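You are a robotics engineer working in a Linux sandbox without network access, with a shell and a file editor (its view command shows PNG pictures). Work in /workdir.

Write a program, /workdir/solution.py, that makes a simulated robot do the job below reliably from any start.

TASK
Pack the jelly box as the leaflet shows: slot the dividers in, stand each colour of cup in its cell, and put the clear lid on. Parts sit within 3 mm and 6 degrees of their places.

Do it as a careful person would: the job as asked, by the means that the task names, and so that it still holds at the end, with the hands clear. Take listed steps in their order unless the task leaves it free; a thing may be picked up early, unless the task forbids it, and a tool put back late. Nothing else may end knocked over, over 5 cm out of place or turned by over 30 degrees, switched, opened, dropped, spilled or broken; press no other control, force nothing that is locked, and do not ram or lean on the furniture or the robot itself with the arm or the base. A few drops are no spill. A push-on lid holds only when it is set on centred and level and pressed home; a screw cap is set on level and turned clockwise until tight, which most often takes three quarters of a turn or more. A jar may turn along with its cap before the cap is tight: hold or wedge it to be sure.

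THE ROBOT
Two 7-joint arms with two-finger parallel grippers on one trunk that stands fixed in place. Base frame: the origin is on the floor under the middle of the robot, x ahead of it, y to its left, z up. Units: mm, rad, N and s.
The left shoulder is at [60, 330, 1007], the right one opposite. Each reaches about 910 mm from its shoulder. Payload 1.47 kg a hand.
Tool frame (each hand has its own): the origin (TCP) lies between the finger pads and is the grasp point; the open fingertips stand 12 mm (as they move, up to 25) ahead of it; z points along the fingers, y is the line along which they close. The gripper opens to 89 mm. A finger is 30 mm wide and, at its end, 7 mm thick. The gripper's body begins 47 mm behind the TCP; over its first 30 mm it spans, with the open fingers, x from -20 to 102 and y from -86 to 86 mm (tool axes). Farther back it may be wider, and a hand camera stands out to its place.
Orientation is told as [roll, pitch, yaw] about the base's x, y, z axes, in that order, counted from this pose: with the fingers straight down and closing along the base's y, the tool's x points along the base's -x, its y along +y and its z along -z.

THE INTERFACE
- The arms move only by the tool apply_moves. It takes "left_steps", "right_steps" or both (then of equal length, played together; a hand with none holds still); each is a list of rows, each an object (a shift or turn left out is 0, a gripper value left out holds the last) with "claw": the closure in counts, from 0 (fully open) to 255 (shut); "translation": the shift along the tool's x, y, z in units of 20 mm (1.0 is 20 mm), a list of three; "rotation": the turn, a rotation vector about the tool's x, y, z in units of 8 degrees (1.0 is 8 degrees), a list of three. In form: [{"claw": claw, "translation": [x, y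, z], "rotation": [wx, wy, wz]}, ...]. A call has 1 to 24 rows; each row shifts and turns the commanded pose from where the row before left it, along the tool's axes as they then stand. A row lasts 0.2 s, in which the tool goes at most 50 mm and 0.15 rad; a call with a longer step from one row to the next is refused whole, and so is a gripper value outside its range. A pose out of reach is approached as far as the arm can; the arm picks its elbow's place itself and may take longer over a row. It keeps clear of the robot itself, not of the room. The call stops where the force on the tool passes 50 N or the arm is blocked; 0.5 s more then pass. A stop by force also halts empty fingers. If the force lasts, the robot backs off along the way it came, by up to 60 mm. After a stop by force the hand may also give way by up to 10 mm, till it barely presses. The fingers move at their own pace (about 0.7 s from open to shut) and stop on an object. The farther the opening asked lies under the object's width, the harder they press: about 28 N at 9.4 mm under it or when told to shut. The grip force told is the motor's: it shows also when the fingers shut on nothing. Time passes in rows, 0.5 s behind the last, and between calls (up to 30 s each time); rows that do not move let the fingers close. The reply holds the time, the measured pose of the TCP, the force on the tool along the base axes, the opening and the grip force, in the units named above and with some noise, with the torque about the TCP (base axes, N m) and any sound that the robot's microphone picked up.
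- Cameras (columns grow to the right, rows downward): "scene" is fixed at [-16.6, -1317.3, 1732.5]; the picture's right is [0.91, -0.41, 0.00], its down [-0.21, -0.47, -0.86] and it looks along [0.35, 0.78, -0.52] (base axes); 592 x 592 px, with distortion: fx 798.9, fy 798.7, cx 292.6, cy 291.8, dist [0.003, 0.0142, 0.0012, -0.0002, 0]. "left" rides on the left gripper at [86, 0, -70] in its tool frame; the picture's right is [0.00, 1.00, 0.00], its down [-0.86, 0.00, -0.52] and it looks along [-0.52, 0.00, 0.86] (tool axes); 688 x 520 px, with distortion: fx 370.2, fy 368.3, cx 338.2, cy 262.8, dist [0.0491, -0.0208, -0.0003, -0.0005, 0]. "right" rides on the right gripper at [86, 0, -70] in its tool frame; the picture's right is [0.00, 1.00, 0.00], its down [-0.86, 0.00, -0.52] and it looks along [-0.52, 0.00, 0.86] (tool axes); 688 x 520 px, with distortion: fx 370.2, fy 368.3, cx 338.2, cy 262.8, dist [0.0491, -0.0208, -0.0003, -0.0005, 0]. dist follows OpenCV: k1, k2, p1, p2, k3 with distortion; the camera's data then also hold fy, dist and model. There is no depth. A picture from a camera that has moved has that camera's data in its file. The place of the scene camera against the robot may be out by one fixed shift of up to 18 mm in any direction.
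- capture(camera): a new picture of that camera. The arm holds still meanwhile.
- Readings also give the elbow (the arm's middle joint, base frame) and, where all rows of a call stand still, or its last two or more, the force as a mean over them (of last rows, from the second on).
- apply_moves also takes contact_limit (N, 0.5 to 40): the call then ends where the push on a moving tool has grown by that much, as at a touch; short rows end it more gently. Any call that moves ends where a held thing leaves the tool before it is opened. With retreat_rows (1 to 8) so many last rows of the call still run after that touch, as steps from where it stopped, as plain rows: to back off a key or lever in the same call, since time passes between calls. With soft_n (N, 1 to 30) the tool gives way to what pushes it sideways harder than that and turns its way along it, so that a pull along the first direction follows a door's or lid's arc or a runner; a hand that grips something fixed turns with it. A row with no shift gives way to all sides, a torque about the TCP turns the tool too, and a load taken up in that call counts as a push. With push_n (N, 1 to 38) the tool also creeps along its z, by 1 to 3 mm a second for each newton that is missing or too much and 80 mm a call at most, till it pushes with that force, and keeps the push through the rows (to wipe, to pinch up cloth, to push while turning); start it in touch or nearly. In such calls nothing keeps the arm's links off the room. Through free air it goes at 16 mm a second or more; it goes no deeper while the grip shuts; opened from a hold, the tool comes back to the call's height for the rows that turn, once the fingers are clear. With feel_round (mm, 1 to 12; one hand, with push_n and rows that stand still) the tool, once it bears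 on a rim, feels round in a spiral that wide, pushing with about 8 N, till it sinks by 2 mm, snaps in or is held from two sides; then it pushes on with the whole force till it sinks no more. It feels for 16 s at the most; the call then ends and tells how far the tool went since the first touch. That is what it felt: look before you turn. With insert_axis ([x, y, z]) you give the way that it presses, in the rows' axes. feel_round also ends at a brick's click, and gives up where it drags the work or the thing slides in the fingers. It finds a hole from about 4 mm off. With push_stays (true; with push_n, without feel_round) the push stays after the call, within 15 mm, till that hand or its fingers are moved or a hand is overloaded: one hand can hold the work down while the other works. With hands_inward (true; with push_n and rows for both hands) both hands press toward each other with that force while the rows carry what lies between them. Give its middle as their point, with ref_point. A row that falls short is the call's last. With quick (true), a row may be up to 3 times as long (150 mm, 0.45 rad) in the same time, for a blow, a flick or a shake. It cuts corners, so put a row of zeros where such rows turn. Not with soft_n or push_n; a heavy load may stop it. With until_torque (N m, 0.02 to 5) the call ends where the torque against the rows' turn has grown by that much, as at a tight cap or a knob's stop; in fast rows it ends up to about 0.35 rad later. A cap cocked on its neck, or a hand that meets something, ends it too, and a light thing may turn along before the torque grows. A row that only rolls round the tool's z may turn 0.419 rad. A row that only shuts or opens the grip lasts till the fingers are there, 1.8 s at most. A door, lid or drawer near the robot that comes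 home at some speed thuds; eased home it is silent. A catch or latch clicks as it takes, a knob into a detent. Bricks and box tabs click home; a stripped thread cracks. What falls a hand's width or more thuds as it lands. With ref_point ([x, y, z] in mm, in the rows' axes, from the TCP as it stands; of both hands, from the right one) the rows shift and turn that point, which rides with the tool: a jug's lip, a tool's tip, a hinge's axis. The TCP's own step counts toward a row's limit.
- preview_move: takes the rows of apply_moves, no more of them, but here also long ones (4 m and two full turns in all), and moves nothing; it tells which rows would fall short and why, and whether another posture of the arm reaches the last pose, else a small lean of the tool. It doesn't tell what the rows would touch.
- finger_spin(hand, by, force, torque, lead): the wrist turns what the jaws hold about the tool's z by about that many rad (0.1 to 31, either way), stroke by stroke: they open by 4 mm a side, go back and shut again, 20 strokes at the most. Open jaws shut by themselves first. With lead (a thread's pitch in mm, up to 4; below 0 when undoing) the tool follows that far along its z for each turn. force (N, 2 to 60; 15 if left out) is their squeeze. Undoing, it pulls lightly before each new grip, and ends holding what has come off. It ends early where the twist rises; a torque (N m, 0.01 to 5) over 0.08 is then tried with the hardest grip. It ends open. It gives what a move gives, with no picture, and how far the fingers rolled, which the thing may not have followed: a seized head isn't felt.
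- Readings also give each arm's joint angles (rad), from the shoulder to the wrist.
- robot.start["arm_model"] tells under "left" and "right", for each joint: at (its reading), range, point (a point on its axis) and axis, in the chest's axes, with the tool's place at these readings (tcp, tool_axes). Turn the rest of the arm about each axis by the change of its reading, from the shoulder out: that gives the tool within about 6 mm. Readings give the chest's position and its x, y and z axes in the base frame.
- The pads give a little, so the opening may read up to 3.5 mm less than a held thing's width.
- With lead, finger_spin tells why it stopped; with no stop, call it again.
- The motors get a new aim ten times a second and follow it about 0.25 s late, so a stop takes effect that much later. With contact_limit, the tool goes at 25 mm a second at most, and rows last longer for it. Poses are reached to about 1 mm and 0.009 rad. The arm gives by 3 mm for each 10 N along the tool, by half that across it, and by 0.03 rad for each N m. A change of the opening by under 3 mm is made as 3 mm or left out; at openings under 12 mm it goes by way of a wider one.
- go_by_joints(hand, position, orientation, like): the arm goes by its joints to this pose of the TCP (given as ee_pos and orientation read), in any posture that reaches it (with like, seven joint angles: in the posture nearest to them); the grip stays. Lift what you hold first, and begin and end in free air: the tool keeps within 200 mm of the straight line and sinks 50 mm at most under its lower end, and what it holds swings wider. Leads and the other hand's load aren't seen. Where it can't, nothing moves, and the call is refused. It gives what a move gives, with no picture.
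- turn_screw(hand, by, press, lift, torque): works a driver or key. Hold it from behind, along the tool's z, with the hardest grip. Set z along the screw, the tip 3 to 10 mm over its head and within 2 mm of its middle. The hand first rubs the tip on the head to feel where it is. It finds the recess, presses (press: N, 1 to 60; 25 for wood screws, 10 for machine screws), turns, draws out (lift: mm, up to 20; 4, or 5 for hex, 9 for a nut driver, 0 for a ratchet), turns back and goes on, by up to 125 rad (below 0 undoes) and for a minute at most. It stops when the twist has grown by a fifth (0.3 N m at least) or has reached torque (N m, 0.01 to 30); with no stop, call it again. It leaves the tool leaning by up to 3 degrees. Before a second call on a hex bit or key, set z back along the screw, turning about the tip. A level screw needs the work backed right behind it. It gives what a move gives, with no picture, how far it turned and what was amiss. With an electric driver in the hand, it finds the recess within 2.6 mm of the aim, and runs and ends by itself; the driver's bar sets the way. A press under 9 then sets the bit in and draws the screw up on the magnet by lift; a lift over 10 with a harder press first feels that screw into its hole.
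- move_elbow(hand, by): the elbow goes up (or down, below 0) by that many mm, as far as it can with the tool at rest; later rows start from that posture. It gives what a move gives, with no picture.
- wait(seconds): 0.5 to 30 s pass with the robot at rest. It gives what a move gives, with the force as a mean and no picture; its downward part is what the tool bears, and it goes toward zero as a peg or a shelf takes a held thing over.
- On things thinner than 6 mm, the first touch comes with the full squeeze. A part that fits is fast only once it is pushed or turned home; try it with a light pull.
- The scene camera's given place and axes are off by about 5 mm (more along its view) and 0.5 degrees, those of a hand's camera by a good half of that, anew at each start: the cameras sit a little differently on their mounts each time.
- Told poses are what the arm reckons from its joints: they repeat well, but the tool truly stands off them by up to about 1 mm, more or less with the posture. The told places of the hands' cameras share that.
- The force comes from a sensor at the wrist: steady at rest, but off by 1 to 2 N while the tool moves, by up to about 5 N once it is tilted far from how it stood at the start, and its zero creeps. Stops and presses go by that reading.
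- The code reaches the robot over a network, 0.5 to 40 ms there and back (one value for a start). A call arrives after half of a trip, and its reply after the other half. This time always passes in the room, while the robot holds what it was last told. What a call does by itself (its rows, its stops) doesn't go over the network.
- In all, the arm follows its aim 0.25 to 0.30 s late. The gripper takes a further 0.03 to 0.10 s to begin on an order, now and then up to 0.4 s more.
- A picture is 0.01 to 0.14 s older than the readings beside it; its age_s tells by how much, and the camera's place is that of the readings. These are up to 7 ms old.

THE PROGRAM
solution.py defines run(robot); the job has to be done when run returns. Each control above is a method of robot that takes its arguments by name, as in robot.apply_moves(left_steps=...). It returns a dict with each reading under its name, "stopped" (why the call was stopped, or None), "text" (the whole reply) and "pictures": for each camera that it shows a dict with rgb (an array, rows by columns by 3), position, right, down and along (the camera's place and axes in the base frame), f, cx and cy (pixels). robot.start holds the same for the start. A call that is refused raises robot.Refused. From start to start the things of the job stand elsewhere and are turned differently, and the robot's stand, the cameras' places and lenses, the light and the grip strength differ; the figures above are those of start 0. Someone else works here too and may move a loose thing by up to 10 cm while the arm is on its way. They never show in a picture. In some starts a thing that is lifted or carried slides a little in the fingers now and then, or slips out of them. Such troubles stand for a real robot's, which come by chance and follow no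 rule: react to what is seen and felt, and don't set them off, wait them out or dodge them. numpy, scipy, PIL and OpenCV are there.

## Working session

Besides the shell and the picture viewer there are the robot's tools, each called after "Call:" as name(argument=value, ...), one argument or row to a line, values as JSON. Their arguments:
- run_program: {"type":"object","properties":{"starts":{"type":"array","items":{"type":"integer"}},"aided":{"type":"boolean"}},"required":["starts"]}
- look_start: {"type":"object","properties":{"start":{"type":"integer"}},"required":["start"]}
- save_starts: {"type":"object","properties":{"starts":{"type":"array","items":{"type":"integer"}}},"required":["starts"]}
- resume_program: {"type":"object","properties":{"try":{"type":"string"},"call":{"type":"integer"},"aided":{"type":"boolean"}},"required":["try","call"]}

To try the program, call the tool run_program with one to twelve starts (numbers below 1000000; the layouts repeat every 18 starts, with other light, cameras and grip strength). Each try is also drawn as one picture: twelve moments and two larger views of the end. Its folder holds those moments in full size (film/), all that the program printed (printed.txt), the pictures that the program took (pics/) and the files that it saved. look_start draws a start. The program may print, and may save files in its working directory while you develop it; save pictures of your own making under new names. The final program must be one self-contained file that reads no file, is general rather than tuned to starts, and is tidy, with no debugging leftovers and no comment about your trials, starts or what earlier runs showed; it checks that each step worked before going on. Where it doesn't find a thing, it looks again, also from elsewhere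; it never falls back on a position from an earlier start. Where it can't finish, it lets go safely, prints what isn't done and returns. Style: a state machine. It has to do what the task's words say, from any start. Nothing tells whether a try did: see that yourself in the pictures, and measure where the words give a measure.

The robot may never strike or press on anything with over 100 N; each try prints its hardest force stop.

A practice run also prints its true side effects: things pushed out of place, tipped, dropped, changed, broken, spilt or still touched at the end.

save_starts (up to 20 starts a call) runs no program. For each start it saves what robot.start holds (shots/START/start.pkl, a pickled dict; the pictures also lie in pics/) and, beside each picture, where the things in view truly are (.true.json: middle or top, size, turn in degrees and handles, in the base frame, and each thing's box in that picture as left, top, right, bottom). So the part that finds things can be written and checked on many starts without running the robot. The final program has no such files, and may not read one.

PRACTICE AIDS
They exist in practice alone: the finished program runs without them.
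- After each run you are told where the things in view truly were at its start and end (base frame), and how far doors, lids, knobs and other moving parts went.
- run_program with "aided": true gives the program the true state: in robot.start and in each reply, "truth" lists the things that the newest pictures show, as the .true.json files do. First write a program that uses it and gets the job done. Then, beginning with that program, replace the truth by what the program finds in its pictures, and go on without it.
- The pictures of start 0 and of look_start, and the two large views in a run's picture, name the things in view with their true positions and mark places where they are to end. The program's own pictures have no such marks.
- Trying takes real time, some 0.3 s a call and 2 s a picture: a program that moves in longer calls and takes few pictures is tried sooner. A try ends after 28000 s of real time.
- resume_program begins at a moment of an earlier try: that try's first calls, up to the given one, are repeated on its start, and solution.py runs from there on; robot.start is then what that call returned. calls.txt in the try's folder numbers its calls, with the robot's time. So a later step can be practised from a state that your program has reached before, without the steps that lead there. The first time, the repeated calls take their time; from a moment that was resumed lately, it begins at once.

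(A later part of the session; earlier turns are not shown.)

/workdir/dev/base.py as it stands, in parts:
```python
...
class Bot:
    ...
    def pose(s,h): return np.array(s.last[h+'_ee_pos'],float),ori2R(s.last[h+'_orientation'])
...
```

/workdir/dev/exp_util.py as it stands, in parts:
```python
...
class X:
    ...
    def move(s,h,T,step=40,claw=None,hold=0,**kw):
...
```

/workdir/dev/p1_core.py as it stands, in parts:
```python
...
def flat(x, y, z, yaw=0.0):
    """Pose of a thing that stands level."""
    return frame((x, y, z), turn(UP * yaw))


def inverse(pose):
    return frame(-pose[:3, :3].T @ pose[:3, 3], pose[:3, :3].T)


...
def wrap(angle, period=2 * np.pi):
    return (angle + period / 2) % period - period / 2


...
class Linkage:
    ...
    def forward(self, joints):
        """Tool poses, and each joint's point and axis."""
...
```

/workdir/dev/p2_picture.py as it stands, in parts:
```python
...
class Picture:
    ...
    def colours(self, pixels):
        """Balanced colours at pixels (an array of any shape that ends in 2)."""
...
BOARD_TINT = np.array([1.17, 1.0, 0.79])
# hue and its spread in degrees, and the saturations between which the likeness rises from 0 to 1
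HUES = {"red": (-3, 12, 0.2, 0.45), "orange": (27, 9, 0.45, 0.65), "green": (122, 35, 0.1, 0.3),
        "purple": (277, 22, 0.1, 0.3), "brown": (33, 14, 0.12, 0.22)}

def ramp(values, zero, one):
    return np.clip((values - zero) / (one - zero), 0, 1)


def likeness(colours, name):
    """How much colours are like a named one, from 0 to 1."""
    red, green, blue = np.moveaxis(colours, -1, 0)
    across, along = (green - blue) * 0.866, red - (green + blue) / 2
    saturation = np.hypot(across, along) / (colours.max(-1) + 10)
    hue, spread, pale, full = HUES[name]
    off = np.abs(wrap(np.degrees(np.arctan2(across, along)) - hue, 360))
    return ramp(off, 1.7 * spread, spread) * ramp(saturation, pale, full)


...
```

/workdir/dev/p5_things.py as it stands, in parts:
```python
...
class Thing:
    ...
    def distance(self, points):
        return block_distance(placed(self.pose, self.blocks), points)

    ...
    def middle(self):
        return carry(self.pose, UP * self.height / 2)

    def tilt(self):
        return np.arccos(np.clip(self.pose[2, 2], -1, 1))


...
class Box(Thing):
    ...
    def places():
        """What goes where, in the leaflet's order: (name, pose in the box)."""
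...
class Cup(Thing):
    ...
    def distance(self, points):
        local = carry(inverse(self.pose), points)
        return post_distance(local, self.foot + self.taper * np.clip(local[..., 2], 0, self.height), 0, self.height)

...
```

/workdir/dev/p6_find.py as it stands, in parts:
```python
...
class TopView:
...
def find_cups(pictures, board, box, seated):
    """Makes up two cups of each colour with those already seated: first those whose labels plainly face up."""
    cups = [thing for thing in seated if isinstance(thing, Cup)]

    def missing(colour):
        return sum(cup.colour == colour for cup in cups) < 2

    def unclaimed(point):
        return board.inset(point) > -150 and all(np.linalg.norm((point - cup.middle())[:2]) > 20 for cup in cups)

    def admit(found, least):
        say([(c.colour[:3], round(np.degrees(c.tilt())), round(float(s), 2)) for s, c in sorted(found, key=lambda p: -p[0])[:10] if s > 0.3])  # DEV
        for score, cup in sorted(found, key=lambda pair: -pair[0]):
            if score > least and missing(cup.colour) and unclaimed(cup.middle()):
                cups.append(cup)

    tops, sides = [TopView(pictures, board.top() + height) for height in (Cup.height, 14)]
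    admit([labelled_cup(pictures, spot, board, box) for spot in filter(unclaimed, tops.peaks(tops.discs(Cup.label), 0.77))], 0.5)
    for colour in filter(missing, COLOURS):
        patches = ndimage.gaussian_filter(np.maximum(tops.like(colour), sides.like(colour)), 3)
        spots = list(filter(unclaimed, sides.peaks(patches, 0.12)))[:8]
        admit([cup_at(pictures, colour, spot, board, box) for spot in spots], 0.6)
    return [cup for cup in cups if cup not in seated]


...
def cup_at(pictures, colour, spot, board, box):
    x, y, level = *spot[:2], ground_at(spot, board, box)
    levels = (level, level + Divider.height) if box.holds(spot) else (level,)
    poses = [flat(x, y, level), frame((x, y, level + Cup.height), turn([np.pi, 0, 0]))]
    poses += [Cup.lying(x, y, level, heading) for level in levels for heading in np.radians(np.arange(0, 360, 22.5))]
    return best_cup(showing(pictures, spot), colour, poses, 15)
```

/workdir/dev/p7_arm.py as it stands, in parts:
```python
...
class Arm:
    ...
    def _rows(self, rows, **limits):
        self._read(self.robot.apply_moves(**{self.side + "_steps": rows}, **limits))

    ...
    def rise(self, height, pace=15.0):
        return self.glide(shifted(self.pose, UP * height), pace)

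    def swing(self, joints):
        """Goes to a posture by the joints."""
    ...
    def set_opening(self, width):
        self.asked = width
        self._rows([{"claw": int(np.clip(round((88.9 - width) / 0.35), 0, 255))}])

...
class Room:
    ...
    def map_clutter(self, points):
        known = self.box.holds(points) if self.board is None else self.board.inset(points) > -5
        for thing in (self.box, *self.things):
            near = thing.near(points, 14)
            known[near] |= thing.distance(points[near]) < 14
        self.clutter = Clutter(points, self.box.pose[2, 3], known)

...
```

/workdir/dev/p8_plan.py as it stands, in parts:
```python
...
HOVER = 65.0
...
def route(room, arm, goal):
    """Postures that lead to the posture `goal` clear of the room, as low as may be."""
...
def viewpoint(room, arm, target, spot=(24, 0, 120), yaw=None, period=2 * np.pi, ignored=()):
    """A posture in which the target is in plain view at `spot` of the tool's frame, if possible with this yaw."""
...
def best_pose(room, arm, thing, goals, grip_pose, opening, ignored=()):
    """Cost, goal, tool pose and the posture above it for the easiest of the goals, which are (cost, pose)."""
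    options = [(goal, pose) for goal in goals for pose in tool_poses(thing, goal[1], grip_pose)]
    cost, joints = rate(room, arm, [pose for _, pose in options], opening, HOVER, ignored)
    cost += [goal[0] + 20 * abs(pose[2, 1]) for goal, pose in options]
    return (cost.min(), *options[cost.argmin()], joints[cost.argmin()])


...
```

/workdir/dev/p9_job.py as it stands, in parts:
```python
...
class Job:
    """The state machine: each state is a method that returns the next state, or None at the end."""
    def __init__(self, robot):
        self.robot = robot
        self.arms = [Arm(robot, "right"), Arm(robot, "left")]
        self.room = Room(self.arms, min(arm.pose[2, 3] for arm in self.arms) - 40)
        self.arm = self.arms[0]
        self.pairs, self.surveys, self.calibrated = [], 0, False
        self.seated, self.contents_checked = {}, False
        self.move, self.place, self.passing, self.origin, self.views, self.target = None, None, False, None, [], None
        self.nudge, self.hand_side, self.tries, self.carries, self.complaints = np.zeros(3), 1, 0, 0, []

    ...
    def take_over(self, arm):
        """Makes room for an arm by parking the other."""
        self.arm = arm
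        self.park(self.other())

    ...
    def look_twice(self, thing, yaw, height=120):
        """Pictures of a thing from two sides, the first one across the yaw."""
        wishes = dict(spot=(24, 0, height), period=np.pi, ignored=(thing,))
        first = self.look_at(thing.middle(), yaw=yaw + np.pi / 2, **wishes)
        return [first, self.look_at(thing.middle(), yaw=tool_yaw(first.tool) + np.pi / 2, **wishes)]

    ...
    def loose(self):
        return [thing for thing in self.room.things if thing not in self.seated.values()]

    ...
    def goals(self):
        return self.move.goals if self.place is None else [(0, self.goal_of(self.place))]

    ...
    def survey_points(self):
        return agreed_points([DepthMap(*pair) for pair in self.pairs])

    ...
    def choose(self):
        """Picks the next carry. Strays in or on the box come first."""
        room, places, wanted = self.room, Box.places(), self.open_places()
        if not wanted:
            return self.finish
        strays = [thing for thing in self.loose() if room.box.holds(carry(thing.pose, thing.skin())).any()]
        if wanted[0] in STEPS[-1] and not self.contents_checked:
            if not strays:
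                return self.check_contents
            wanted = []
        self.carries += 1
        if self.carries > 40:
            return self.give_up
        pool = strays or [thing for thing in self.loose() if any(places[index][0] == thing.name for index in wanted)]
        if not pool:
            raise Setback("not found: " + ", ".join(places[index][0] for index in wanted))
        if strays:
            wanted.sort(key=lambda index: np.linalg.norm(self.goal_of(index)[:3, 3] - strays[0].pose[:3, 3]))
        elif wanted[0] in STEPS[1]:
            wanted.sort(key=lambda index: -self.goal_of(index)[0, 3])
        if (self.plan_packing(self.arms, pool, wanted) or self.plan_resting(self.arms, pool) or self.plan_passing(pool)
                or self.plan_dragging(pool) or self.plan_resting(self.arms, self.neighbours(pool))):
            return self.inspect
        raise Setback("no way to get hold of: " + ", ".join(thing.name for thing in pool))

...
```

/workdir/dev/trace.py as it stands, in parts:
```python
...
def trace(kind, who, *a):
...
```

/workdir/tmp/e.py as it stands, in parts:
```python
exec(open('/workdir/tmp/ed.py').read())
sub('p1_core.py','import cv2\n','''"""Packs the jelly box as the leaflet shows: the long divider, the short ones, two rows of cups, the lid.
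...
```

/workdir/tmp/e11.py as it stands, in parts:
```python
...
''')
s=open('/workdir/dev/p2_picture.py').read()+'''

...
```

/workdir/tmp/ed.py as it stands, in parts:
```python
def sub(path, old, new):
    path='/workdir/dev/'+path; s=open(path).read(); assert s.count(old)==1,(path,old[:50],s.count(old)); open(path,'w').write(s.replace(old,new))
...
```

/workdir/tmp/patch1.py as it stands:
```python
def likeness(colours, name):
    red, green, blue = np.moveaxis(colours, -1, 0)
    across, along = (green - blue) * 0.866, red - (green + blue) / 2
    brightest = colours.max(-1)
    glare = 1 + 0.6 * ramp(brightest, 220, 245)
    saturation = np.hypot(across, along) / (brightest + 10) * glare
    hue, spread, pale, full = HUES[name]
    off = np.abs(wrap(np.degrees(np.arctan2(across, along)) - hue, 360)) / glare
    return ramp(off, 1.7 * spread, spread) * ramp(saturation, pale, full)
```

```bash
cd /workdir && cat > tmp/edit1.py <<'EOF'
exec(open('/workdir/tmp/ed.py').read())
sub('dev/p2_picture.py','''# hue and its spread in degrees, and the saturations between which the likeness rises from 0 to 1
HUES = {"red": (-3, 12, 0.2, 0.45), "orange": (27, 9, 0.45, 0.65), "green": (122, 35, 0.1, 0.3),
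        "purple": (277, 22, 0.1, 0.3), "brown": (33, 14, 0.12, 0.22)}''','''# hue, its spread and its drift in glare (degrees), and the saturations between which the likeness rises from 0 to 1
HUES = {"red": (-3, 12, 0, 0.2, 0.45), "orange": (27, 9, 10, 0.45, 0.65), "green": (122, 35, 0, 0.1, 0.3),
        "purple": (277, 22, 10, 0.1, 0.3), "brown": (33, 14, 0, 0.12, 0.22)}''')
sub('dev/p2_picture.py','''    """How much colours are like a named one, from 0 to 1."""''','''    """How much colours are like a named one, from 0 to 1. Near the top of the camera's range they wash out."""''')
sub('dev/p2_picture.py','''    saturation = np.hypot(across, along) / (colours.max(-1) + 10)
    hue, spread, pale, full = HUES[name]
    off = np.abs(wrap(np.degrees(np.arctan2(across, along)) - hue, 360))
''','''    brightest = colours.max(-1)
    glare = ramp(brightest, 220, 245)
    saturation = np.hypot(across, along) / (brightest + 10) * (1 + 0.6 * glare)
    hue, spread, drift, pale, full = HUES[name]
    off = wrap(np.degrees(np.arctan2(across, along)) - hue, 360)
    off = np.abs(off - np.clip(off, 0, drift * glare))
''')
EOF
cat tmp/ed.py; python3 tmp/edit1.py
run(){ (python3 tmp/cupeval.py $1 0 > tmp/e0.txt & python3 tmp/cupeval.py $1 1 > tmp/e1.txt; wait); sort tmp/e0.txt tmp/e1.txt; }
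echo 1; run 1; echo 1.35; run 1.35; echo 0.7; run 0.7
```

```text
def sub(path, old, new):
    path='/workdir/dev/'+path; s=open(path).read(); assert s.count(old)==1,(path,old[:50],s.count(old)); open(path,'w').write(s.replace(old,new))
def between(path, a, b, new):
    path='/workdir/dev/'+path; s=open(path).read(); assert s.count(a)==1,(path,a,s.count(a)); i=s.index(a); j=s.index(b,i) if b else len(s); open(path,'w').write(s[:i]+new+s[j:])
1
010_start2     lab 6/6 min 0.67 false 0.00 | ora(1) 0.89 f0.45 red(1) 0.95 f0.57
011_start14    lab 7/7 min 0.80 false 0.00 | gre(1) 0.77 f0.37 ora(0)  f0.38
011_start5     lab 6/7 min 0.92 false 0.00 | ora(1) 0.77 f0.46 red(1) 1.0 f0.54
011_start7     lab 6/6 min 0.89 false 0.00 | pur(1) 0.86 f0.00 ora(1) 0.9 f0.38
012_start33    lab 5/5 min 0.89 false 0.00 | pur(1) 0.84 f- ora(1) 0.92 f0.40 red(1) 0.89 f0.57
013_start6     lab 6/6 min 0.86 false 0.00 | gre(1) 0.96 f0.39 ora(1)  f0.32 !!
017_start10    lab 6/6 min 0.94 false 0.00 | gre(1) 0.96 f0.39 ora(1) 0.94 f0.31
017_start11    lab 6/6 min 0.91 false 0.00 | gre(2) 0.97 0.81 f0.47 ora(0)  f0.22
017_start13    lab 6/6 min 0.91 false 0.00 | gre(1) 0.9 f0.47 ora(0)  f0.33 red(1) 0.96 f0.46
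017_start16    lab 6/6 min 0.96 false 0.00 | pur(1) 0.92 f0.00 gre(1) 0.89 f0.55 ora(0)  f0.34
018_start110   lab 6/6 min 0.68 false 0.00 | ora(1) 0.91 f0.49 red(1) 0.92 f0.58
018_start113   lab 7/7 min 0.74 false 0.00 | ora(1) 0.51 f0.46 !!
1.35
010_start2     lab 5/6 min 0.57 false 0.00 | pur(1) 0.91 f- ora(1)  f0.46 !! red(1) 0.94 f0.58
011_start14    lab 3/7 min 0.33 false 0.00 | pur(1) 0.92 0.6 0.39 f- gre(1) 0.73 f0.37 ora(2) 0.37 f0.39 !! red(1) 0.72 f0.55
011_start5     lab 5/7 min 0.58 false 0.00 | ora(1) 0.45 f0.45 !! red(2) 0.9 0.71 f0.58
011_start7     lab 5/6 min 0.66 false 0.00 | pur(1) 0.84 f0.00 ora(1) 0.46 f0.38 !! red(1) 0.89 f0.46
012_start33    lab 4/5 min 0.61 false 0.00 | pur(2) 0.83 0.49 f- !! ora(1) 0.63 f0.40 red(1) 0.86 f0.56
013_start6     lab 5/6 min 0.54 false 0.00 | gre(1) 0.95 f0.38 ora(1)  f0.32 !! red(1) 0.56 f0.60 !!
017_start10    lab 5/6 min 0.81 false 0.00 | gre(1) 0.93 f0.40 ora(1) 0.51 f0.31 !! red(1) 0.69 f0.52
017_start11    lab 5/6 min 0.66 false 0.00 | gre(2) 0.96 0.79 f0.48 ora(0)  f0.24 red(1) 0.93 f0.41
017_start13    lab 4/6 min 0.42 false 0.00 | gre(1) 0.88 f0.48 ora(2) 0.49 0.42 f0.34 !! red(1) 0.94 f0.47
017_start16    lab 6/6 min 0.63 false 0.00 | pur(1) 0.91 f0.00 gre(1) 0.88 f0.55 ora(0)  f0.34
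018_start110   lab 6/6 min 0.59 false 0.00 | ora(1) 0.8 0.79 f0.49 red(1) 0.92 f0.59
018_start113   lab 5/7 min 0.62 false 0.00 | ora(2) 0.28 f0.44 !! red(1)  f0.53 !!
0.7
010_start2     lab 6/6 min 0.66 false 0.00 | ora(1) 0.89 f0.48 red(1) 0.95 f0.57
011_start14    lab 7/7 min 0.92 false 0.00 | gre(1) 0.78 f0.37 ora(0)  f0.37
011_start5     lab 7/7 min 0.92 false 0.00 | ora(1) 0.75 f0.46
011_start7     lab 6/6 min 0.97 false 0.00 | pur(1) 0.87 f0.00 ora(1) 0.88 f0.37
012_start33    lab 5/5 min 0.96 false 0.00 | pur(1) 0.84 f- ora(1) 0.9 f0.39 red(1) 0.89 f0.56
013_start6     lab 6/6 min 0.90 false 0.00 | gre(1) 0.98 f0.38 ora(1) 0.88 f0.34
017_start10    lab 6/6 min 0.97 false 0.00 | gre(1) 0.97 f0.38 ora(1) 0.94 f0.30
017_start11    lab 6/6 min 0.95 false 0.00 | gre(2) 0.98 0.82 f0.46 ora(0)  f0.31B
017_start13    lab 6/6 min 0.99 false 0.00 | gre(1) 0.91 f0.47 ora(0)  f0.32 red(1) 0.96 f0.43
017_start16    lab 6/6 min 0.98 false 0.00 | pur(1) 0.93 f0.00 gre(1) 0.9 f0.54 ora(0)  f0.34
018_start110   lab 6/6 min 0.66 false 0.00 | ora(1) 0.89 f0.48 red(1) 0.93 f0.57
018_start113   lab 7/7 min 0.91 false 0.00 | ora(1) 0.56 f0.45 !!Traceback (most recent call last):
  File "/workdir/tmp/edit1.py", line 2, in <module>
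    sub('dev/p2_picture.py','''# hue and its spread in degrees, and the saturations between which the likeness rises from 0 to 1
    ~~~^^^^^^^^^^^^^^^^^^^^^^^^^^^^^^^^^^^^^^^^^^^^^^^^^^^^^^^^^^^^^^^^^^^^^^^^^^^^^^^^^^^^^^^^^^^^^^^^^^^^^^^^^^^^^^^^^^^^^^^^^
    HUES = {"red": (-3, 12, 0.2, 0.45), "orange": (27, 9, 0.45, 0.65), "green": (122, 35, 0.1, 0.3),
    ^^^^^^^^^^^^^^^^^^^^^^^^^^^^^^^^^^^^^^^^^^^^^^^^^^^^^^^^^^^^^^^^^^^^^^^^^^^^^^^^^^^^^^^^^^^^^^^^
            "purple": (277, 22, 0.1, 0.3), "brown": (33, 14, 0.12, 0.22)}''','''# hue, its spread and its drift in glare (degrees), and the saturations between which the likeness rises from 0 to 1
            ^^^^^^^^^^^^^^^^^^^^^^^^^^^^^^^^^^^^^^^^^^^^^^^^^^^^^^^^^^^^^^^^^^^^^^^^^^^^^^^^^^^^^^^^^^^^^^^^^^^^^^^^^^^^^^^^^^^^^^^^^^^^^^^^^^^^^^^^^^^^^^^^^^^^^^^^^^^^^^^^^^^^^^^^^^^^^^^^^^^^^^^^
    HUES = {"red": (-3, 12, 0, 0.2, 0.45), "orange": (27, 9, 10, 0.45, 0.65), "green": (122, 35, 0, 0.1, 0.3),
    ^^^^^^^^^^^^^^^^^^^^^^^^^^^^^^^^^^^^^^^^^^^^^^^^^^^^^^^^^^^^^^^^^^^^^^^^^^^^^^^^^^^^^^^^^^^^^^^^^^^^^^^^^^
            "purple": (277, 22, 10, 0.1, 0.3), "brown": (33, 14, 0, 0.12, 0.22)}''')
            ^^^^^^^^^^^^^^^^^^^^^^^^^^^^^^^^^^^^^^^^^^^^^^^^^^^^^^^^^^^^^^^^^^^^^^^^
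  File "<string>", line 2, in sub
FileNotFoundError: [Errno 2] No such file or directory: '/workdir/dev/dev/p2_picture.py'
```

```bash
cd /workdir && sed -i "s#'dev/p2#'p2#" tmp/edit1.py && python3 tmp/edit1.py && {
run(){ (python3 tmp/cupeval.py $1 0 > tmp/e0.txt & python3 tmp/cupeval.py $1 1 > tmp/e1.txt; wait); sort tmp/e0.txt tmp/e1.txt; }
echo 1; run 1; echo 1.35; run 1.35; }
```

```text
1
010_start2     lab 6/6 min 0.67 false 0.00 | ora(1) 0.91 f0.45 red(1) 0.95 f0.57
011_start14    lab 7/7 min 0.88 false 0.00 | gre(1) 0.77 f0.37 ora(0)  f0.38
011_start5     lab 6/7 min 0.92 false 0.00 | ora(1) 0.78 f0.46 red(1) 1.0 f0.54
011_start7     lab 6/6 min 1.00 false 0.00 | pur(1) 0.86 f0.00 ora(1) 0.91 f0.38
012_start33    lab 5/5 min 0.94 false 0.00 | pur(1) 0.84 f- ora(1) 0.93 f0.40 red(1) 0.89 f0.57
013_start6     lab 6/6 min 0.86 false 0.00 | gre(1) 0.96 f0.39 ora(1) 0.94 f0.32
017_start10    lab 6/6 min 0.96 false 0.00 | gre(1) 0.96 f0.39 ora(1) 0.96 f0.34B
017_start11    lab 6/6 min 0.94 false 0.00 | gre(2) 0.97 0.81 f0.47 ora(0)  f0.32B
017_start13    lab 6/6 min 0.97 false 0.00 | gre(1) 0.9 f0.47 ora(0)  f0.33 red(1) 0.96 f0.46
017_start16    lab 6/6 min 0.99 false 0.00 | pur(1) 0.92 f0.00 gre(1) 0.89 f0.55 ora(0)  f0.40B
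018_start110   lab 6/6 min 0.68 false 0.00 | ora(1) 0.91 f0.49 red(1) 0.92 f0.58
018_start113   lab 7/7 min 0.75 false 0.00 | ora(1) 0.78 f0.46
1.35
010_start2     lab 5/6 min 0.62 false 0.00 | pur(1) 0.97 f- ora(1) 0.93 f0.46 red(1) 0.95 f0.58
011_start14    lab 3/7 min 0.40 false 0.00 | pur(1) 0.51 f- !! gre(1) 0.76 f0.37 ora(2) 0.43 f0.49 !! red(1) 0.78 f0.55
011_start5     lab 5/7 min 0.59 false 0.00 | ora(1) 0.81 f0.48 red(2) 0.95 0.79 f0.58
011_start7     lab 5/6 min 0.67 false 0.00 | pur(1) 0.85 f0.00 ora(1) 0.97 f0.47 red(1) 0.93 f0.46
012_start33    lab 4/5 min 0.64 false 0.00 | pur(2) 0.83 0.59 f- !! ora(1) 0.99 f0.45 red(1) 0.88 f0.56
013_start6     lab 5/6 min 0.60 false 0.00 | gre(1) 0.96 f0.38 ora(1)  f0.33 !! red(1) 0.6 f0.60 !!
017_start10    lab 5/6 min 0.87 false 0.00 | gre(1) 0.94 f0.40 ora(1) 0.88 f0.43 red(1) 0.77 f0.52
017_start11    lab 5/6 min 0.76 false 0.00 | gre(2) 0.96 0.79 f0.48 ora(0)  f0.54 red(1) 0.95 f0.41
017_start13    lab 4/6 min 0.40 false 0.00 | gre(1) 0.89 f0.48 ora(2) 0.62 0.4 f0.58 !! red(1) 0.95 f0.47
017_start16    lab 6/6 min 0.79 false 0.00 | pur(1) 0.92 f0.00 gre(1) 0.88 f0.55 ora(0)  f0.55
018_start110   lab 6/6 min 0.62 false 0.00 | ora(1) 0.93 f0.48 red(1) 0.92 f0.59
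018_start113   lab 5/7 min 0.80 false 0.00 | ora(2) 0.52 f0.45 !! red(1) 0.54 f0.53 !!
```

```bash
cd /workdir && cat dev/drop.py dev/build.py; grep -h -B3 "slipped" runs/01[0137]_*/log.txt | grep -v "^--" | cut -c1-140 | tail -60; grep -c slipped runs/01[0137]_*/printed.txt | tr '\n' ' '
```

```text
_lift, _choose, _rng = Job.lift, Job.choose, None
def _drop(self):
    global _rng
    arm, thing = self.arm, self.move.thing
    if _rng is None:
        _rng = np.random.default_rng(int(abs(self.robot.start['left_ee_pos'][0] * 10 + self.room.box.pose[0, 3] * 100))); self.dropped = set()
    if not isinstance(thing, Divider) or self.place is None or self.place in self.dropped or self.other().load is not None or len(self.dropped) > len(self.seated):
        return _lift(self)
    self.dropped.add(self.place); f = _rng.choice([-1, 0, 0, 0.1, 0.2, 0.35, 0.6]); arm.rise(20, 4); arm.rise(HOVER - 20 if f >= 0 else 15)
    _, _, self.target, above = best_pose(self.room, arm, thing, self.goals(), inverse(arm.load_pose), self.move.grip.loose, (thing,))
    stops = np.array([arm.joints] + route(self.room, arm, above))
    at = lambda f: np.array([np.interp(f * (len(stops) - 1), np.arange(len(stops)), stops[:, k]) for k in range(7)])
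    if f > 0: arm.swing(at(f))
    goal = arm.linkage.forward(at(max(f, 0) + 0.25))[0][0]; way = (goal[:3, 3] - arm.pose[:3, 3]) @ arm.pose[:3, :3]
    arm.load = None; say('DROP', thing.name, f, arm.pose[:3, 3])
    arm._rows([{"translation": (way / 60).clip(-1.4, 1.4).tolist(), "claw": 232} for k in range(3)])
    arm.load = thing; self.complaints = []; arm.set_opening(0)
_drop.__name__ = 'lift'; Job.lift = _drop
def choose(self):
    return self.finish if len(self.seated) >= 4 else _choose(self)
Job.choose = choose
import glob,sys
src=''.join(open(f).read() for f in sorted(glob.glob('/workdir/dev/p[0-9]*.py')))
if 'final' in sys.argv: src=''.join(l for l in src.splitlines(True) if '# DEV' not in l)
else: src+=''.join(open(f'/workdir/dev/{n}.py').read() for n in ['trace']+sys.argv[1:])
compile(src,'solution.py','exec'); open('/workdir/solution.py','w').write(src); print(len(src.splitlines()),'lines')
343 grip short divider right cost 0 10 [ 0.3 -0.   0.6] 2.30 24.90 
345 DIP short divider 3.50 0.10
345 DIP short divider 0.00 22.70
345 SETBACK the short divider has slipped out of the fingers
494 grip orange cup left cost 0 11 [-0.8 -0.7 -0.9] 36.30 9.80 
498 == carry p83 cpu51
499 DIP orange cup 31.60 0.10
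499 SETBACK the orange cup has slipped out of the fingers
860 fit purple cup p142 [139 139 125] [144 144 144] moved [ 2.  -0.5  4.8] [0. 0. 0.] err[ 0.6 -0.  -0.3] tilt 0/0
865 grip purple cup left cost 0 15 [-0.  -0.4  0.2] 35.90 8.80 
868 DIP purple cup 32.40 0.00
868 SETBACK the purple cup has slipped out of the fingers
656 grip orange cup left cost 0 12 [ 0.1 -0.2 -0.6] 35.90 9.30 
659 == carry p119 cpu57
661 DIP orange cup 32.50 0.10
661 SETBACK the orange cup has slipped out of the fingers
1141 grip lid right cost 10 18 [ 0.6 -0.1 -1.5] 40.00 27.20 
1144 == carry p167 cpu95
1146 DIP lid 28.80 0.10
1146 SETBACK the lid has slipped out of the fingers
208 grip long divider right cost 0 12 [ 0.4 -0.1 -0.6] 2.40 24.50 
208 == lift p41 cpu47
210 DIP long divider 0.00 22.20
210 SETBACK the long divider has slipped out of the fingers
1248 == lift p156 cpu118
1251 == carry p156 cpu118
1254 DIP green cup 31.40 0.10
1254 SETBACK the green cup has slipped out of the fingers
runs/010_start0/printed.txt:1 runs/010_start2/printed.txt:2 runs/011_start12/printed.txt:1 runs/011_start14/printed.txt:0 runs/011_start3/printed.txt:0 runs/011_start5/printed.txt:1 runs/011_start7/printed.txt:0 runs/011_start9/printed.txt:0 runs/013_start1/printed.txt:0 runs/013_start14/printed.txt:0 runs/013_start4/printed.txt:0 runs/013_start6/printed.txt:0 runs/013_start7/printed.txt:0 runs/013_start8/printed.txt:0 runs/017_start10/printed.txt:1 runs/017_start11/printed.txt:0 runs/017_start13/printed.txt:0 runs/017_start15/printed.txt:0 runs/017_start16/printed.txt:0 runs/017_start17/printed.txt:0 runs/017_start4/printed.txt:1 runs/017_start5/printed.txt:0 
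```

```bash
cd /workdir && grep -n "DEV" dev/p*.py | cut -c1-170; grep -n "find_cups" dev/*.py tmp/*.py | head
```

```text
dev/p3_fit.py:154:    result.state = state; result.matches = matches; result.miss = misses(state)  # DEV
dev/p5_things.py:227:        say('notches', notched(self.pose), notched(self.pose @ self.OVERTURN))  # DEV
dev/p5_things.py:234:        say('off flat', np.degrees(slant))  # DEV
dev/p5_things.py:281:        self.found = found[best],  # DEV
dev/p6_find.py:91:    say('cal', fit.pose[:3, 3], (fit.hits / fit.seen.clip(1)).round(2), fit.state[6:9])  # DEV
dev/p6_find.py:139:            say('in place', name[:1], fit.share)  # DEV
dev/p6_find.py:163:        say(divider.name[:3], [round(float(s), 2) for s, d in found])  # DEV
dev/p6_find.py:210:    room.spaces = lines, strips, corner  # DEV
dev/p6_find.py:227:            say('dropped', name[:1], fallen, score, fit.share)  # DEV
dev/p6_find.py:243:        say([(c.colour[:3], round(np.degrees(c.tilt())), round(float(s), 2)) for s, c in sorted(found, key=lambda p: -p[0])[:10] if s > 0.3])  # DEV
dev/p7_arm.py:25:        self.reply = reply; trace('read', self)  # DEV
dev/p7_arm.py:86:        trace('look', self, data)  # DEV
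dev/p9_job.py:35:                trace('state', self, state)  # DEV
dev/p9_job.py:39:                say('SETBACK', setback, '' if isinstance(setback, Setback) else traceback.format_exc())  # DEV
dev/p9_job.py:94:        say('seat', thing.name, shift.round(1), np.degrees([turned, thing.tilt()]).round(1))  # DEV
dev/p9_job.py:126:        say('table', level, fit.pose[:3, 3], fit.share)  # DEV
dev/p9_job.py:162:        say('touch', touched, height, arm.wrench[:3])  # DEV
dev/p9_job.py:174:        say('box', [round(f.share, 2) for f in fits])  # DEV
dev/p9_job.py:185:        trace('world', self)  # DEV
dev/p9_job.py:261:        trace('fit', self, thing, fit)  # DEV
dev/p9_job.py:280:            say('refound', score, np.degrees(cup.tilt()))  # DEV
dev/p9_job.py:301:            say('dragged', (goal - thing.pose)[:3, 3], (arm.pose - pose)[:3, 3], arm.wrench, arm.stopped)  # DEV
dev/p9_job.py:319:            say('touched', (inverse(arm.pose) @ pose)[:3, 3], arm.wrench - free)  # DEV
dev/p9_job.py:326:        say('grip', thing.name, arm.side, 'cost', round(grip.cost), round(self.move.cost), miss, arm.opening, arm.squeeze, arm.stopped or '')  # DEV
dev/p9_job.py:360:        trace('fit', self, self.room.box, fit)  # DEV
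dev/p9_job.py:376:        trace('held', self, thing, fit)  # DEV
dev/p9_job.py:431:                if height > 0: say('leg', height, (arm.pose[:2, 3] - self.target[:2, 3]))  # DEV
dev/p9_job.py:433:        say('down', round(short, 1), (arm.pose[:2, 3] - self.target[:2, 3]), borne)  # DEV
dev/p9_job.py:442:        say('caught at', spot / borne[2], 'nudge', self.nudge)  # DEV
dev/p6_find.py:232:def find_cups(pictures, board, box, seated):
dev/p9_job.py:183:        room.things += find_cups(pictures, room.board, room.box, seated)
tmp/b.py:16:    A=find_lid(S,769)+find_dividers(S,board,box); t2=time.time(); A+=find_cups(S,board,box)
tmp/c1.py:5:cups=find_cups(P,board,box,[])
tmp/e11.py:19:between('p6_find.py','def find_dividers(','def find_cups(','''def find_dividers(pictures, board, box, known, wanted):
tmp/e11.py:98:                       + find_cups(pictures, room.board, room.box, seated))
tmp/e11.py:101:        room.things += find_cups(pictures, room.board, room.box, seated)
```

```bash
cd /workdir && cat > tmp/edit2.py <<'EOF'
exec(open('/workdir/tmp/ed.py').read())
sub('p6_find.py','''    """Makes up two cups of each colour with those already seated: first those whose labels plainly face up."""
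    cups = [thing for thing in seated if isinstance(thing, Cup)]
''','''    """Makes up two cups of each colour with those already seated: first those whose labels plainly face up.

    Gives them, and guesses at those that are still missing, best first."""
    cups, guesses = [thing for thing in seated if isinstance(thing, Cup)], []
''')
sub('p6_find.py','''                cups.append(cup)

''','''                cups.append(cup)
            elif score > 0.25:
                guesses.append((score, cup))

''')
sub('p6_find.py','''    return [cup for cup in cups if cup not in seated]
''','''    guesses = [cup for _, cup in sorted(guesses, key=lambda pair: -pair[0]) if missing(cup.colour) and unclaimed(cup.middle())]
    return [cup for cup in cups if cup not in seated], guesses[:6]
''')
sub('p9_job.py','''        room.things += find_cups(pictures, room.board, room.box, seated)
''','''        cups, self.guesses = find_cups(pictures, room.board, room.box, seated)
        room.things += cups
''')
sub('p9_job.py','''        self.seated, self.contents_checked = {}, False
''','''        self.seated, self.guesses, self.contents_checked = {}, [], False
''')
sub('p9_job.py','''        self.carries += 1
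        if self.carries > 40:
            return self.give_up
        pool = strays or [thing for thing in self.loose() if any(places[index][0] == thing.name for index in wanted)]
        if not pool:
''','''        if self.guesses:
            return self.look_closer
        self.carries += 1
        if self.carries > 40:
            return self.give_up
        pool = strays or [thing for thing in self.loose() if any(places[index][0] == thing.name for index in wanted)]
        if not pool:
''')
sub('p9_job.py','''        trace('world', self)  # DEV
        return self.choose
''','''        trace('world', self)  # DEV
        return self.look_closer

    def look_closer(self):
        """Looks from near by wherever the survey showed something like a missing cup."""
        room = self.room
        for guess in self.guesses:
            cups = [thing for thing in room.things if isinstance(thing, Cup)]
            self.take_over(min(self.arms, key=lambda arm: np.linalg.norm(arm.linkage.shoulder - guess.middle())))
            if (sum(cup.name == guess.name for cup in cups) < 2 and all(cup.distance(guess.middle()) > 5 for cup in cups)
                    and viewpoint(room, self.arm, guess.middle(), (24, 0, 160)) is not None):
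                score, cup = cup_at(self.look_twice(guess, 0, 160), guess.colour, guess.middle(), room.board, room.box)
                say('closer', guess.name, guess.middle(), score, cup.middle())  # DEV
                if score > 0.6:
                    room.things.append(cup)
                    room.map_clutter(self.survey_points())
        return self.choose
''')
sub('p9_job.py','''        if self.guesses:
            return self.look_closer
''','')
EOF
python3 tmp/edit2.py
cat > dev/drop2.py <<'EOF'


_lift, _rng = Job.lift, None
def _drop(self):
    global _rng
    arm, thing = self.arm, self.move.thing
    if not self.robot.start.get('truth'): return _lift(self)
    if _rng is None:
        _rng = np.random.default_rng(int(abs(self.robot.start['left_ee_pos'][0] * 10 + self.room.box.pose[0, 3] * 100))); self.dropped = set()
    key = len(self.seated)
    if isinstance(thing, Divider) or self.place is None or key in self.dropped or key not in (4, 7, 9, 11, 12):
        return _lift(self)
    self.dropped.add(key); f = _rng.choice([0, 0.2, 0.4, 0.6, 0.75, 0.75, 1.0]); arm.rise(20, 4); arm.rise(HOVER - 20)
    _, _, self.target, above = best_pose(self.room, arm, thing, self.goals(), inverse(arm.load_pose), self.move.grip.loose, (thing,))
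    stops = np.array([arm.joints] + route(self.room, arm, above))
    at = lambda f: np.array([np.interp(f * (len(stops) - 1), np.arange(len(stops)), stops[:, k]) for k in range(7)])
    for k in range(1, int(f * (len(stops) - 1)) + 1): arm.swing(stops[k])
    if f > 0 and f * (len(stops) - 1) % 1 > .02: arm.swing(at(f))
    goal = arm.linkage.forward(at(max(f, 0) + 0.15))[0][0]; way = (goal[:3, 3] - arm.pose[:3, 3]) @ arm.pose[:3, :3]
    arm.load = None; say('DROP', thing.name, f, arm.pose[:3, 3]); print('drop', thing.name, f)
    arm._rows([{"translation": (way / 60).clip(-1.4, 1.4).tolist(), "claw": 125} for k in range(3)])
    arm.load = thing; self.complaints = []; self.carries = 0; arm.set_opening(self.move.grip.tight)
_drop.__name__ = 'lift'; Job.lift = _drop
_find = find_cups
def find_cups(pictures, board, box, seated):
    cups, guesses = _find(pictures, board, box, seated)
    doubt = [c for c in cups if c.tilt() > .3][:1] if not seated and LOG['truth'] else []
    return [c for c in cups if c not in doubt], [Cup(flat(*(board.pose[:2, 3] + [200, 300]), 760), c.colour) for c in doubt] + doubt + guesses
EOF
python3 dev/build.py drop2
```

```text
2258 lines
```

Call:
run_program(
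  starts=[113,39,44],
  aided=true,
)

```text
start 113: the program ran to its end; ended at 6357 s after 5893 calls; force stops 0; side effects: jelly cup6 on the floor; jelly cup6 broken; picture: runs/019_start113/film.png
truly, at the start (base frame, mm): blue gift box base middle [675.0, 10.0, 784.0], turned -90.0 degrees; long divider middle [549.0, -245.0, 789.0], turned -90.0 degrees; short divider middle [585.0, -185.0, 789.0], turned -90.0 degrees; short divider middle [585.0, -305.0, 789.0], turned -90.0 degrees; short divider middle [621.0, -245.0, 789.0], turned -90.0 degrees; red jelly cup middle [709.0, 290.0, 792.0], turned -156.0 degrees; orange jelly cup middle [549.0, 421.0, 777.0], turned -6.0 degrees; green jelly cup middle [702.0, 372.0, 792.0], turned -98.0 degrees; purple jelly cup middle [567.0, 99.0, 792.0], turned -55.0 degrees; red jelly cup middle [782.0, 344.0, 792.0], turned -54.0 degrees; orange jelly cup middle [530.0, 321.0, 792.0], turned 108.0 degrees; green jelly cup middle [626.0, 365.0, 792.0], turned 69.0 degrees; purple jelly cup middle [561.0, 230.0, 792.0], turned -70.0 degrees; clear lid middle [728.0, -245.0, 808.0], turned -90.0 degrees; divider holder middle [585.0, -245.0, 777.0], turned -90.0 degrees; brown work board middle [655.0, 10.0, 764.0], turned -90.0 degrees
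truly, at the end (base frame, mm): blue gift box base middle [654.0, -34.0, 784.0], turned -86.0 degrees; long divider middle [654.0, -34.0, 788.0], turned -86.0 degrees; short divider middle [654.0, -34.0, 788.0], turned -5.0 degrees; short divider middle [651.0, 16.0, 788.0], turned 3.0 degrees; short divider middle [657.0, -85.0, 788.0], turned 14.0 degrees; red jelly cup middle [712.0, 285.0, 792.0], turned -156.0 degrees; orange jelly cup middle [549.0, 421.0, 777.0], turned -6.0 degrees; green jelly cup middle [684.0, -7.0, 796.0], turned 31.0 degrees; purple jelly cup middle [628.0, -63.0, 790.0], turned 168.0 degrees; red jelly cup middle [785.0, 339.0, 792.0], turned -54.0 degrees; purple jelly cup middle [639.0, -118.0, 796.0], turned -89.0 degrees; clear lid middle [731.0, -252.0, 808.0], turned -90.0 degrees
drop purple cup 0.75
setback: the purple cup has slipped out of the fingers
setback: the green cup has slipped out of the fingers
setback: the green cup can't be set down as it is held
setback: the box is not where it was
setback: no way to get hold of: purple cup, green cup
setback: no way to get hold of: purple cup, green cup
setback: no way to get hold of: purple cup, green cup
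setback: no way to get hold of: purple cup, green cup
Not done: green cup, orange cup, red cup, red cup, orange cup, green cup, purple cup, lid

start 39: the program ran to its end; ended at 2211 s after 1596 calls; force stops 0; side effects: none; picture: runs/019_start39/film.png
truly, at the start (base frame, mm): blue gift box base middle [439.0, 53.0, 784.0], turned -36.0 degrees; long divider middle [399.0, -195.0, 789.0], turned -90.0 degrees; short divider middle [435.0, -135.0, 789.0], turned -90.0 degrees; short divider middle [435.0, -255.0, 789.0], turned -90.0 degrees; short divider middle [471.0, -195.0, 789.0], turned -90.0 degrees; red jelly cup middle [625.0, 397.0, 792.0], turned -143.0 degrees; orange jelly cup middle [510.0, 364.0, 792.0], turned 34.0 degrees; green jelly cup middle [319.0, 214.0, 777.0], turned -87.0 degrees; purple jelly cup middle [446.0, 258.0, 792.0], turned -44.0 degrees; red jelly cup middle [376.0, 366.0, 792.0], turned 14.0 degrees; orange jelly cup middle [608.0, 243.0, 792.0], turned -22.0 degrees; green jelly cup middle [379.0, 274.0, 792.0], turned -79.0 degrees; purple jelly cup middle [612.0, 312.0, 792.0], turned 32.0 degrees; clear lid middle [578.0, -195.0, 808.0], turned -90.0 degrees; gift with a red bow middle [760.0, 357.0, 859.0], turned -89.0 degrees; brown work board middle [505.0, 60.0, 764.0], turned -90.0 degrees
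truly, at the end (base frame, mm): blue gift box base middle [440.0, 51.0, 784.0], turned -36.0 degrees; long divider middle [440.0, 51.0, 788.0], turned 144.0 degrees; short divider middle [481.0, 22.0, 788.0], turned -126.0 degrees; short divider middle [440.0, 51.0, 788.0], turned -126.0 degrees; short divider middle [399.0, 81.0, 788.0], turned -126.0 degrees; red jelly cup middle [364.0, 75.0, 796.0], turned -179.0 degrees; orange jelly cup middle [475.0, 57.0, 796.0], turned 43.0 degrees; green jelly cup middle [435.0, 87.0, 796.0], turned -152.0 degrees; purple jelly cup middle [396.0, 121.0, 802.0], turned -50.0 degrees; red jelly cup middle [516.0, 27.0, 796.0], turned 89.0 degrees; orange jelly cup middle [405.0, 47.0, 796.0], turned -72.0 degrees; green jelly cup middle [445.0, 15.0, 796.0], turned -130.0 degrees; purple jelly cup middle [486.0, -14.0, 796.0], turned 71.0 degrees; clear lid middle [578.0, -195.0, 808.0], turned -90.0 degrees
setback: not found: long divider
drop purple cup 0.0
setback: the purple cup has slipped out of the fingers
drop red cup 0.75
setback: the red cup has slipped out of the fingers
drop purple cup 0.75
setback: the purple cup has slipped out of the fingers
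setback: the red cup has slipped out of the fingers
setback: not found: purple cup
setback: not found: purple cup
setback: not found: purple cup
setback: not found: purple cup
Not done: purple cup, lid

start 44: the program ran to its end; ended at 3238 s after 2005 calls; force stops 0; side effects: none; picture: runs/019_start44/film.png
truly, at the start (base frame, mm): blue gift box base middle [575.0, 60.0, 784.0], turned -90.0 degrees; long divider middle [449.0, -195.0, 789.0], turned -90.0 degrees; short divider middle [485.0, -135.0, 789.0], turned -90.0 degrees; short divider middle [485.0, -255.0, 789.0], turned -90.0 degrees; short divider middle [521.0, -195.0, 789.0], turned -90.0 degrees; red jelly cup middle [550.0, 378.0, 792.0], turned -73.0 degrees; orange jelly cup middle [457.0, -46.0, 792.0], turned 167.0 degrees; green jelly cup middle [414.0, 282.0, 792.0], turned -109.0 degrees; purple jelly cup middle [433.0, 355.0, 792.0], turned 156.0 degrees; red jelly cup middle [596.0, 218.0, 792.0], turned 74.0 degrees; orange jelly cup middle [648.0, 394.0, 792.0], turned -97.0 degrees; green jelly cup middle [505.0, 264.0, 792.0], turned 73.0 degrees; purple jelly cup middle [460.0, 92.0, 792.0], turned 41.0 degrees; clear lid middle [628.0, -195.0, 808.0], turned -90.0 degrees; divider holder middle [485.0, -195.0, 777.0], turned -90.0 degrees; brown work board middle [555.0, 60.0, 764.0], turned -90.0 degrees
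truly, at the end (base frame, mm): blue gift box base middle [576.0, 60.0, 784.0], turned -90.0 degrees; long divider middle [576.0, 59.0, 788.0], turned -90.0 degrees; short divider middle [576.0, 110.0, 788.0], turned -13.0 degrees; short divider middle [576.0, 60.0, 788.0], turned 0.0 degrees; short divider middle [576.0, 9.0, 788.0], turned 12.0 degrees; red jelly cup middle [552.0, 135.0, 796.0], turned -147.0 degrees; orange jelly cup middle [551.0, 85.0, 796.0], turned -102.0 degrees; green jelly cup middle [602.0, 84.0, 796.0], turned -95.0 degrees; purple jelly cup middle [601.0, 134.0, 796.0], turned 111.0 degrees; red jelly cup middle [601.0, -16.0, 796.0], turned 82.0 degrees; orange jelly cup middle [586.0, 260.0, 786.0], turned -60.0 degrees; green jelly cup middle [550.0, 35.0, 796.0], turned -16.0 degrees; purple jelly cup middle [550.0, -16.0, 796.0], turned 96.0 degrees; clear lid middle [628.0, -195.0, 808.0], turned -90.0 degrees
drop purple cup 0.75
setback: the purple cup has slipped out of the fingers
drop red cup 0.0
setback: the red cup has slipped out of the fingers
drop orange cup 0.75
setback: the orange cup has slipped out of the fingers
Not done: orange cup, lid
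```

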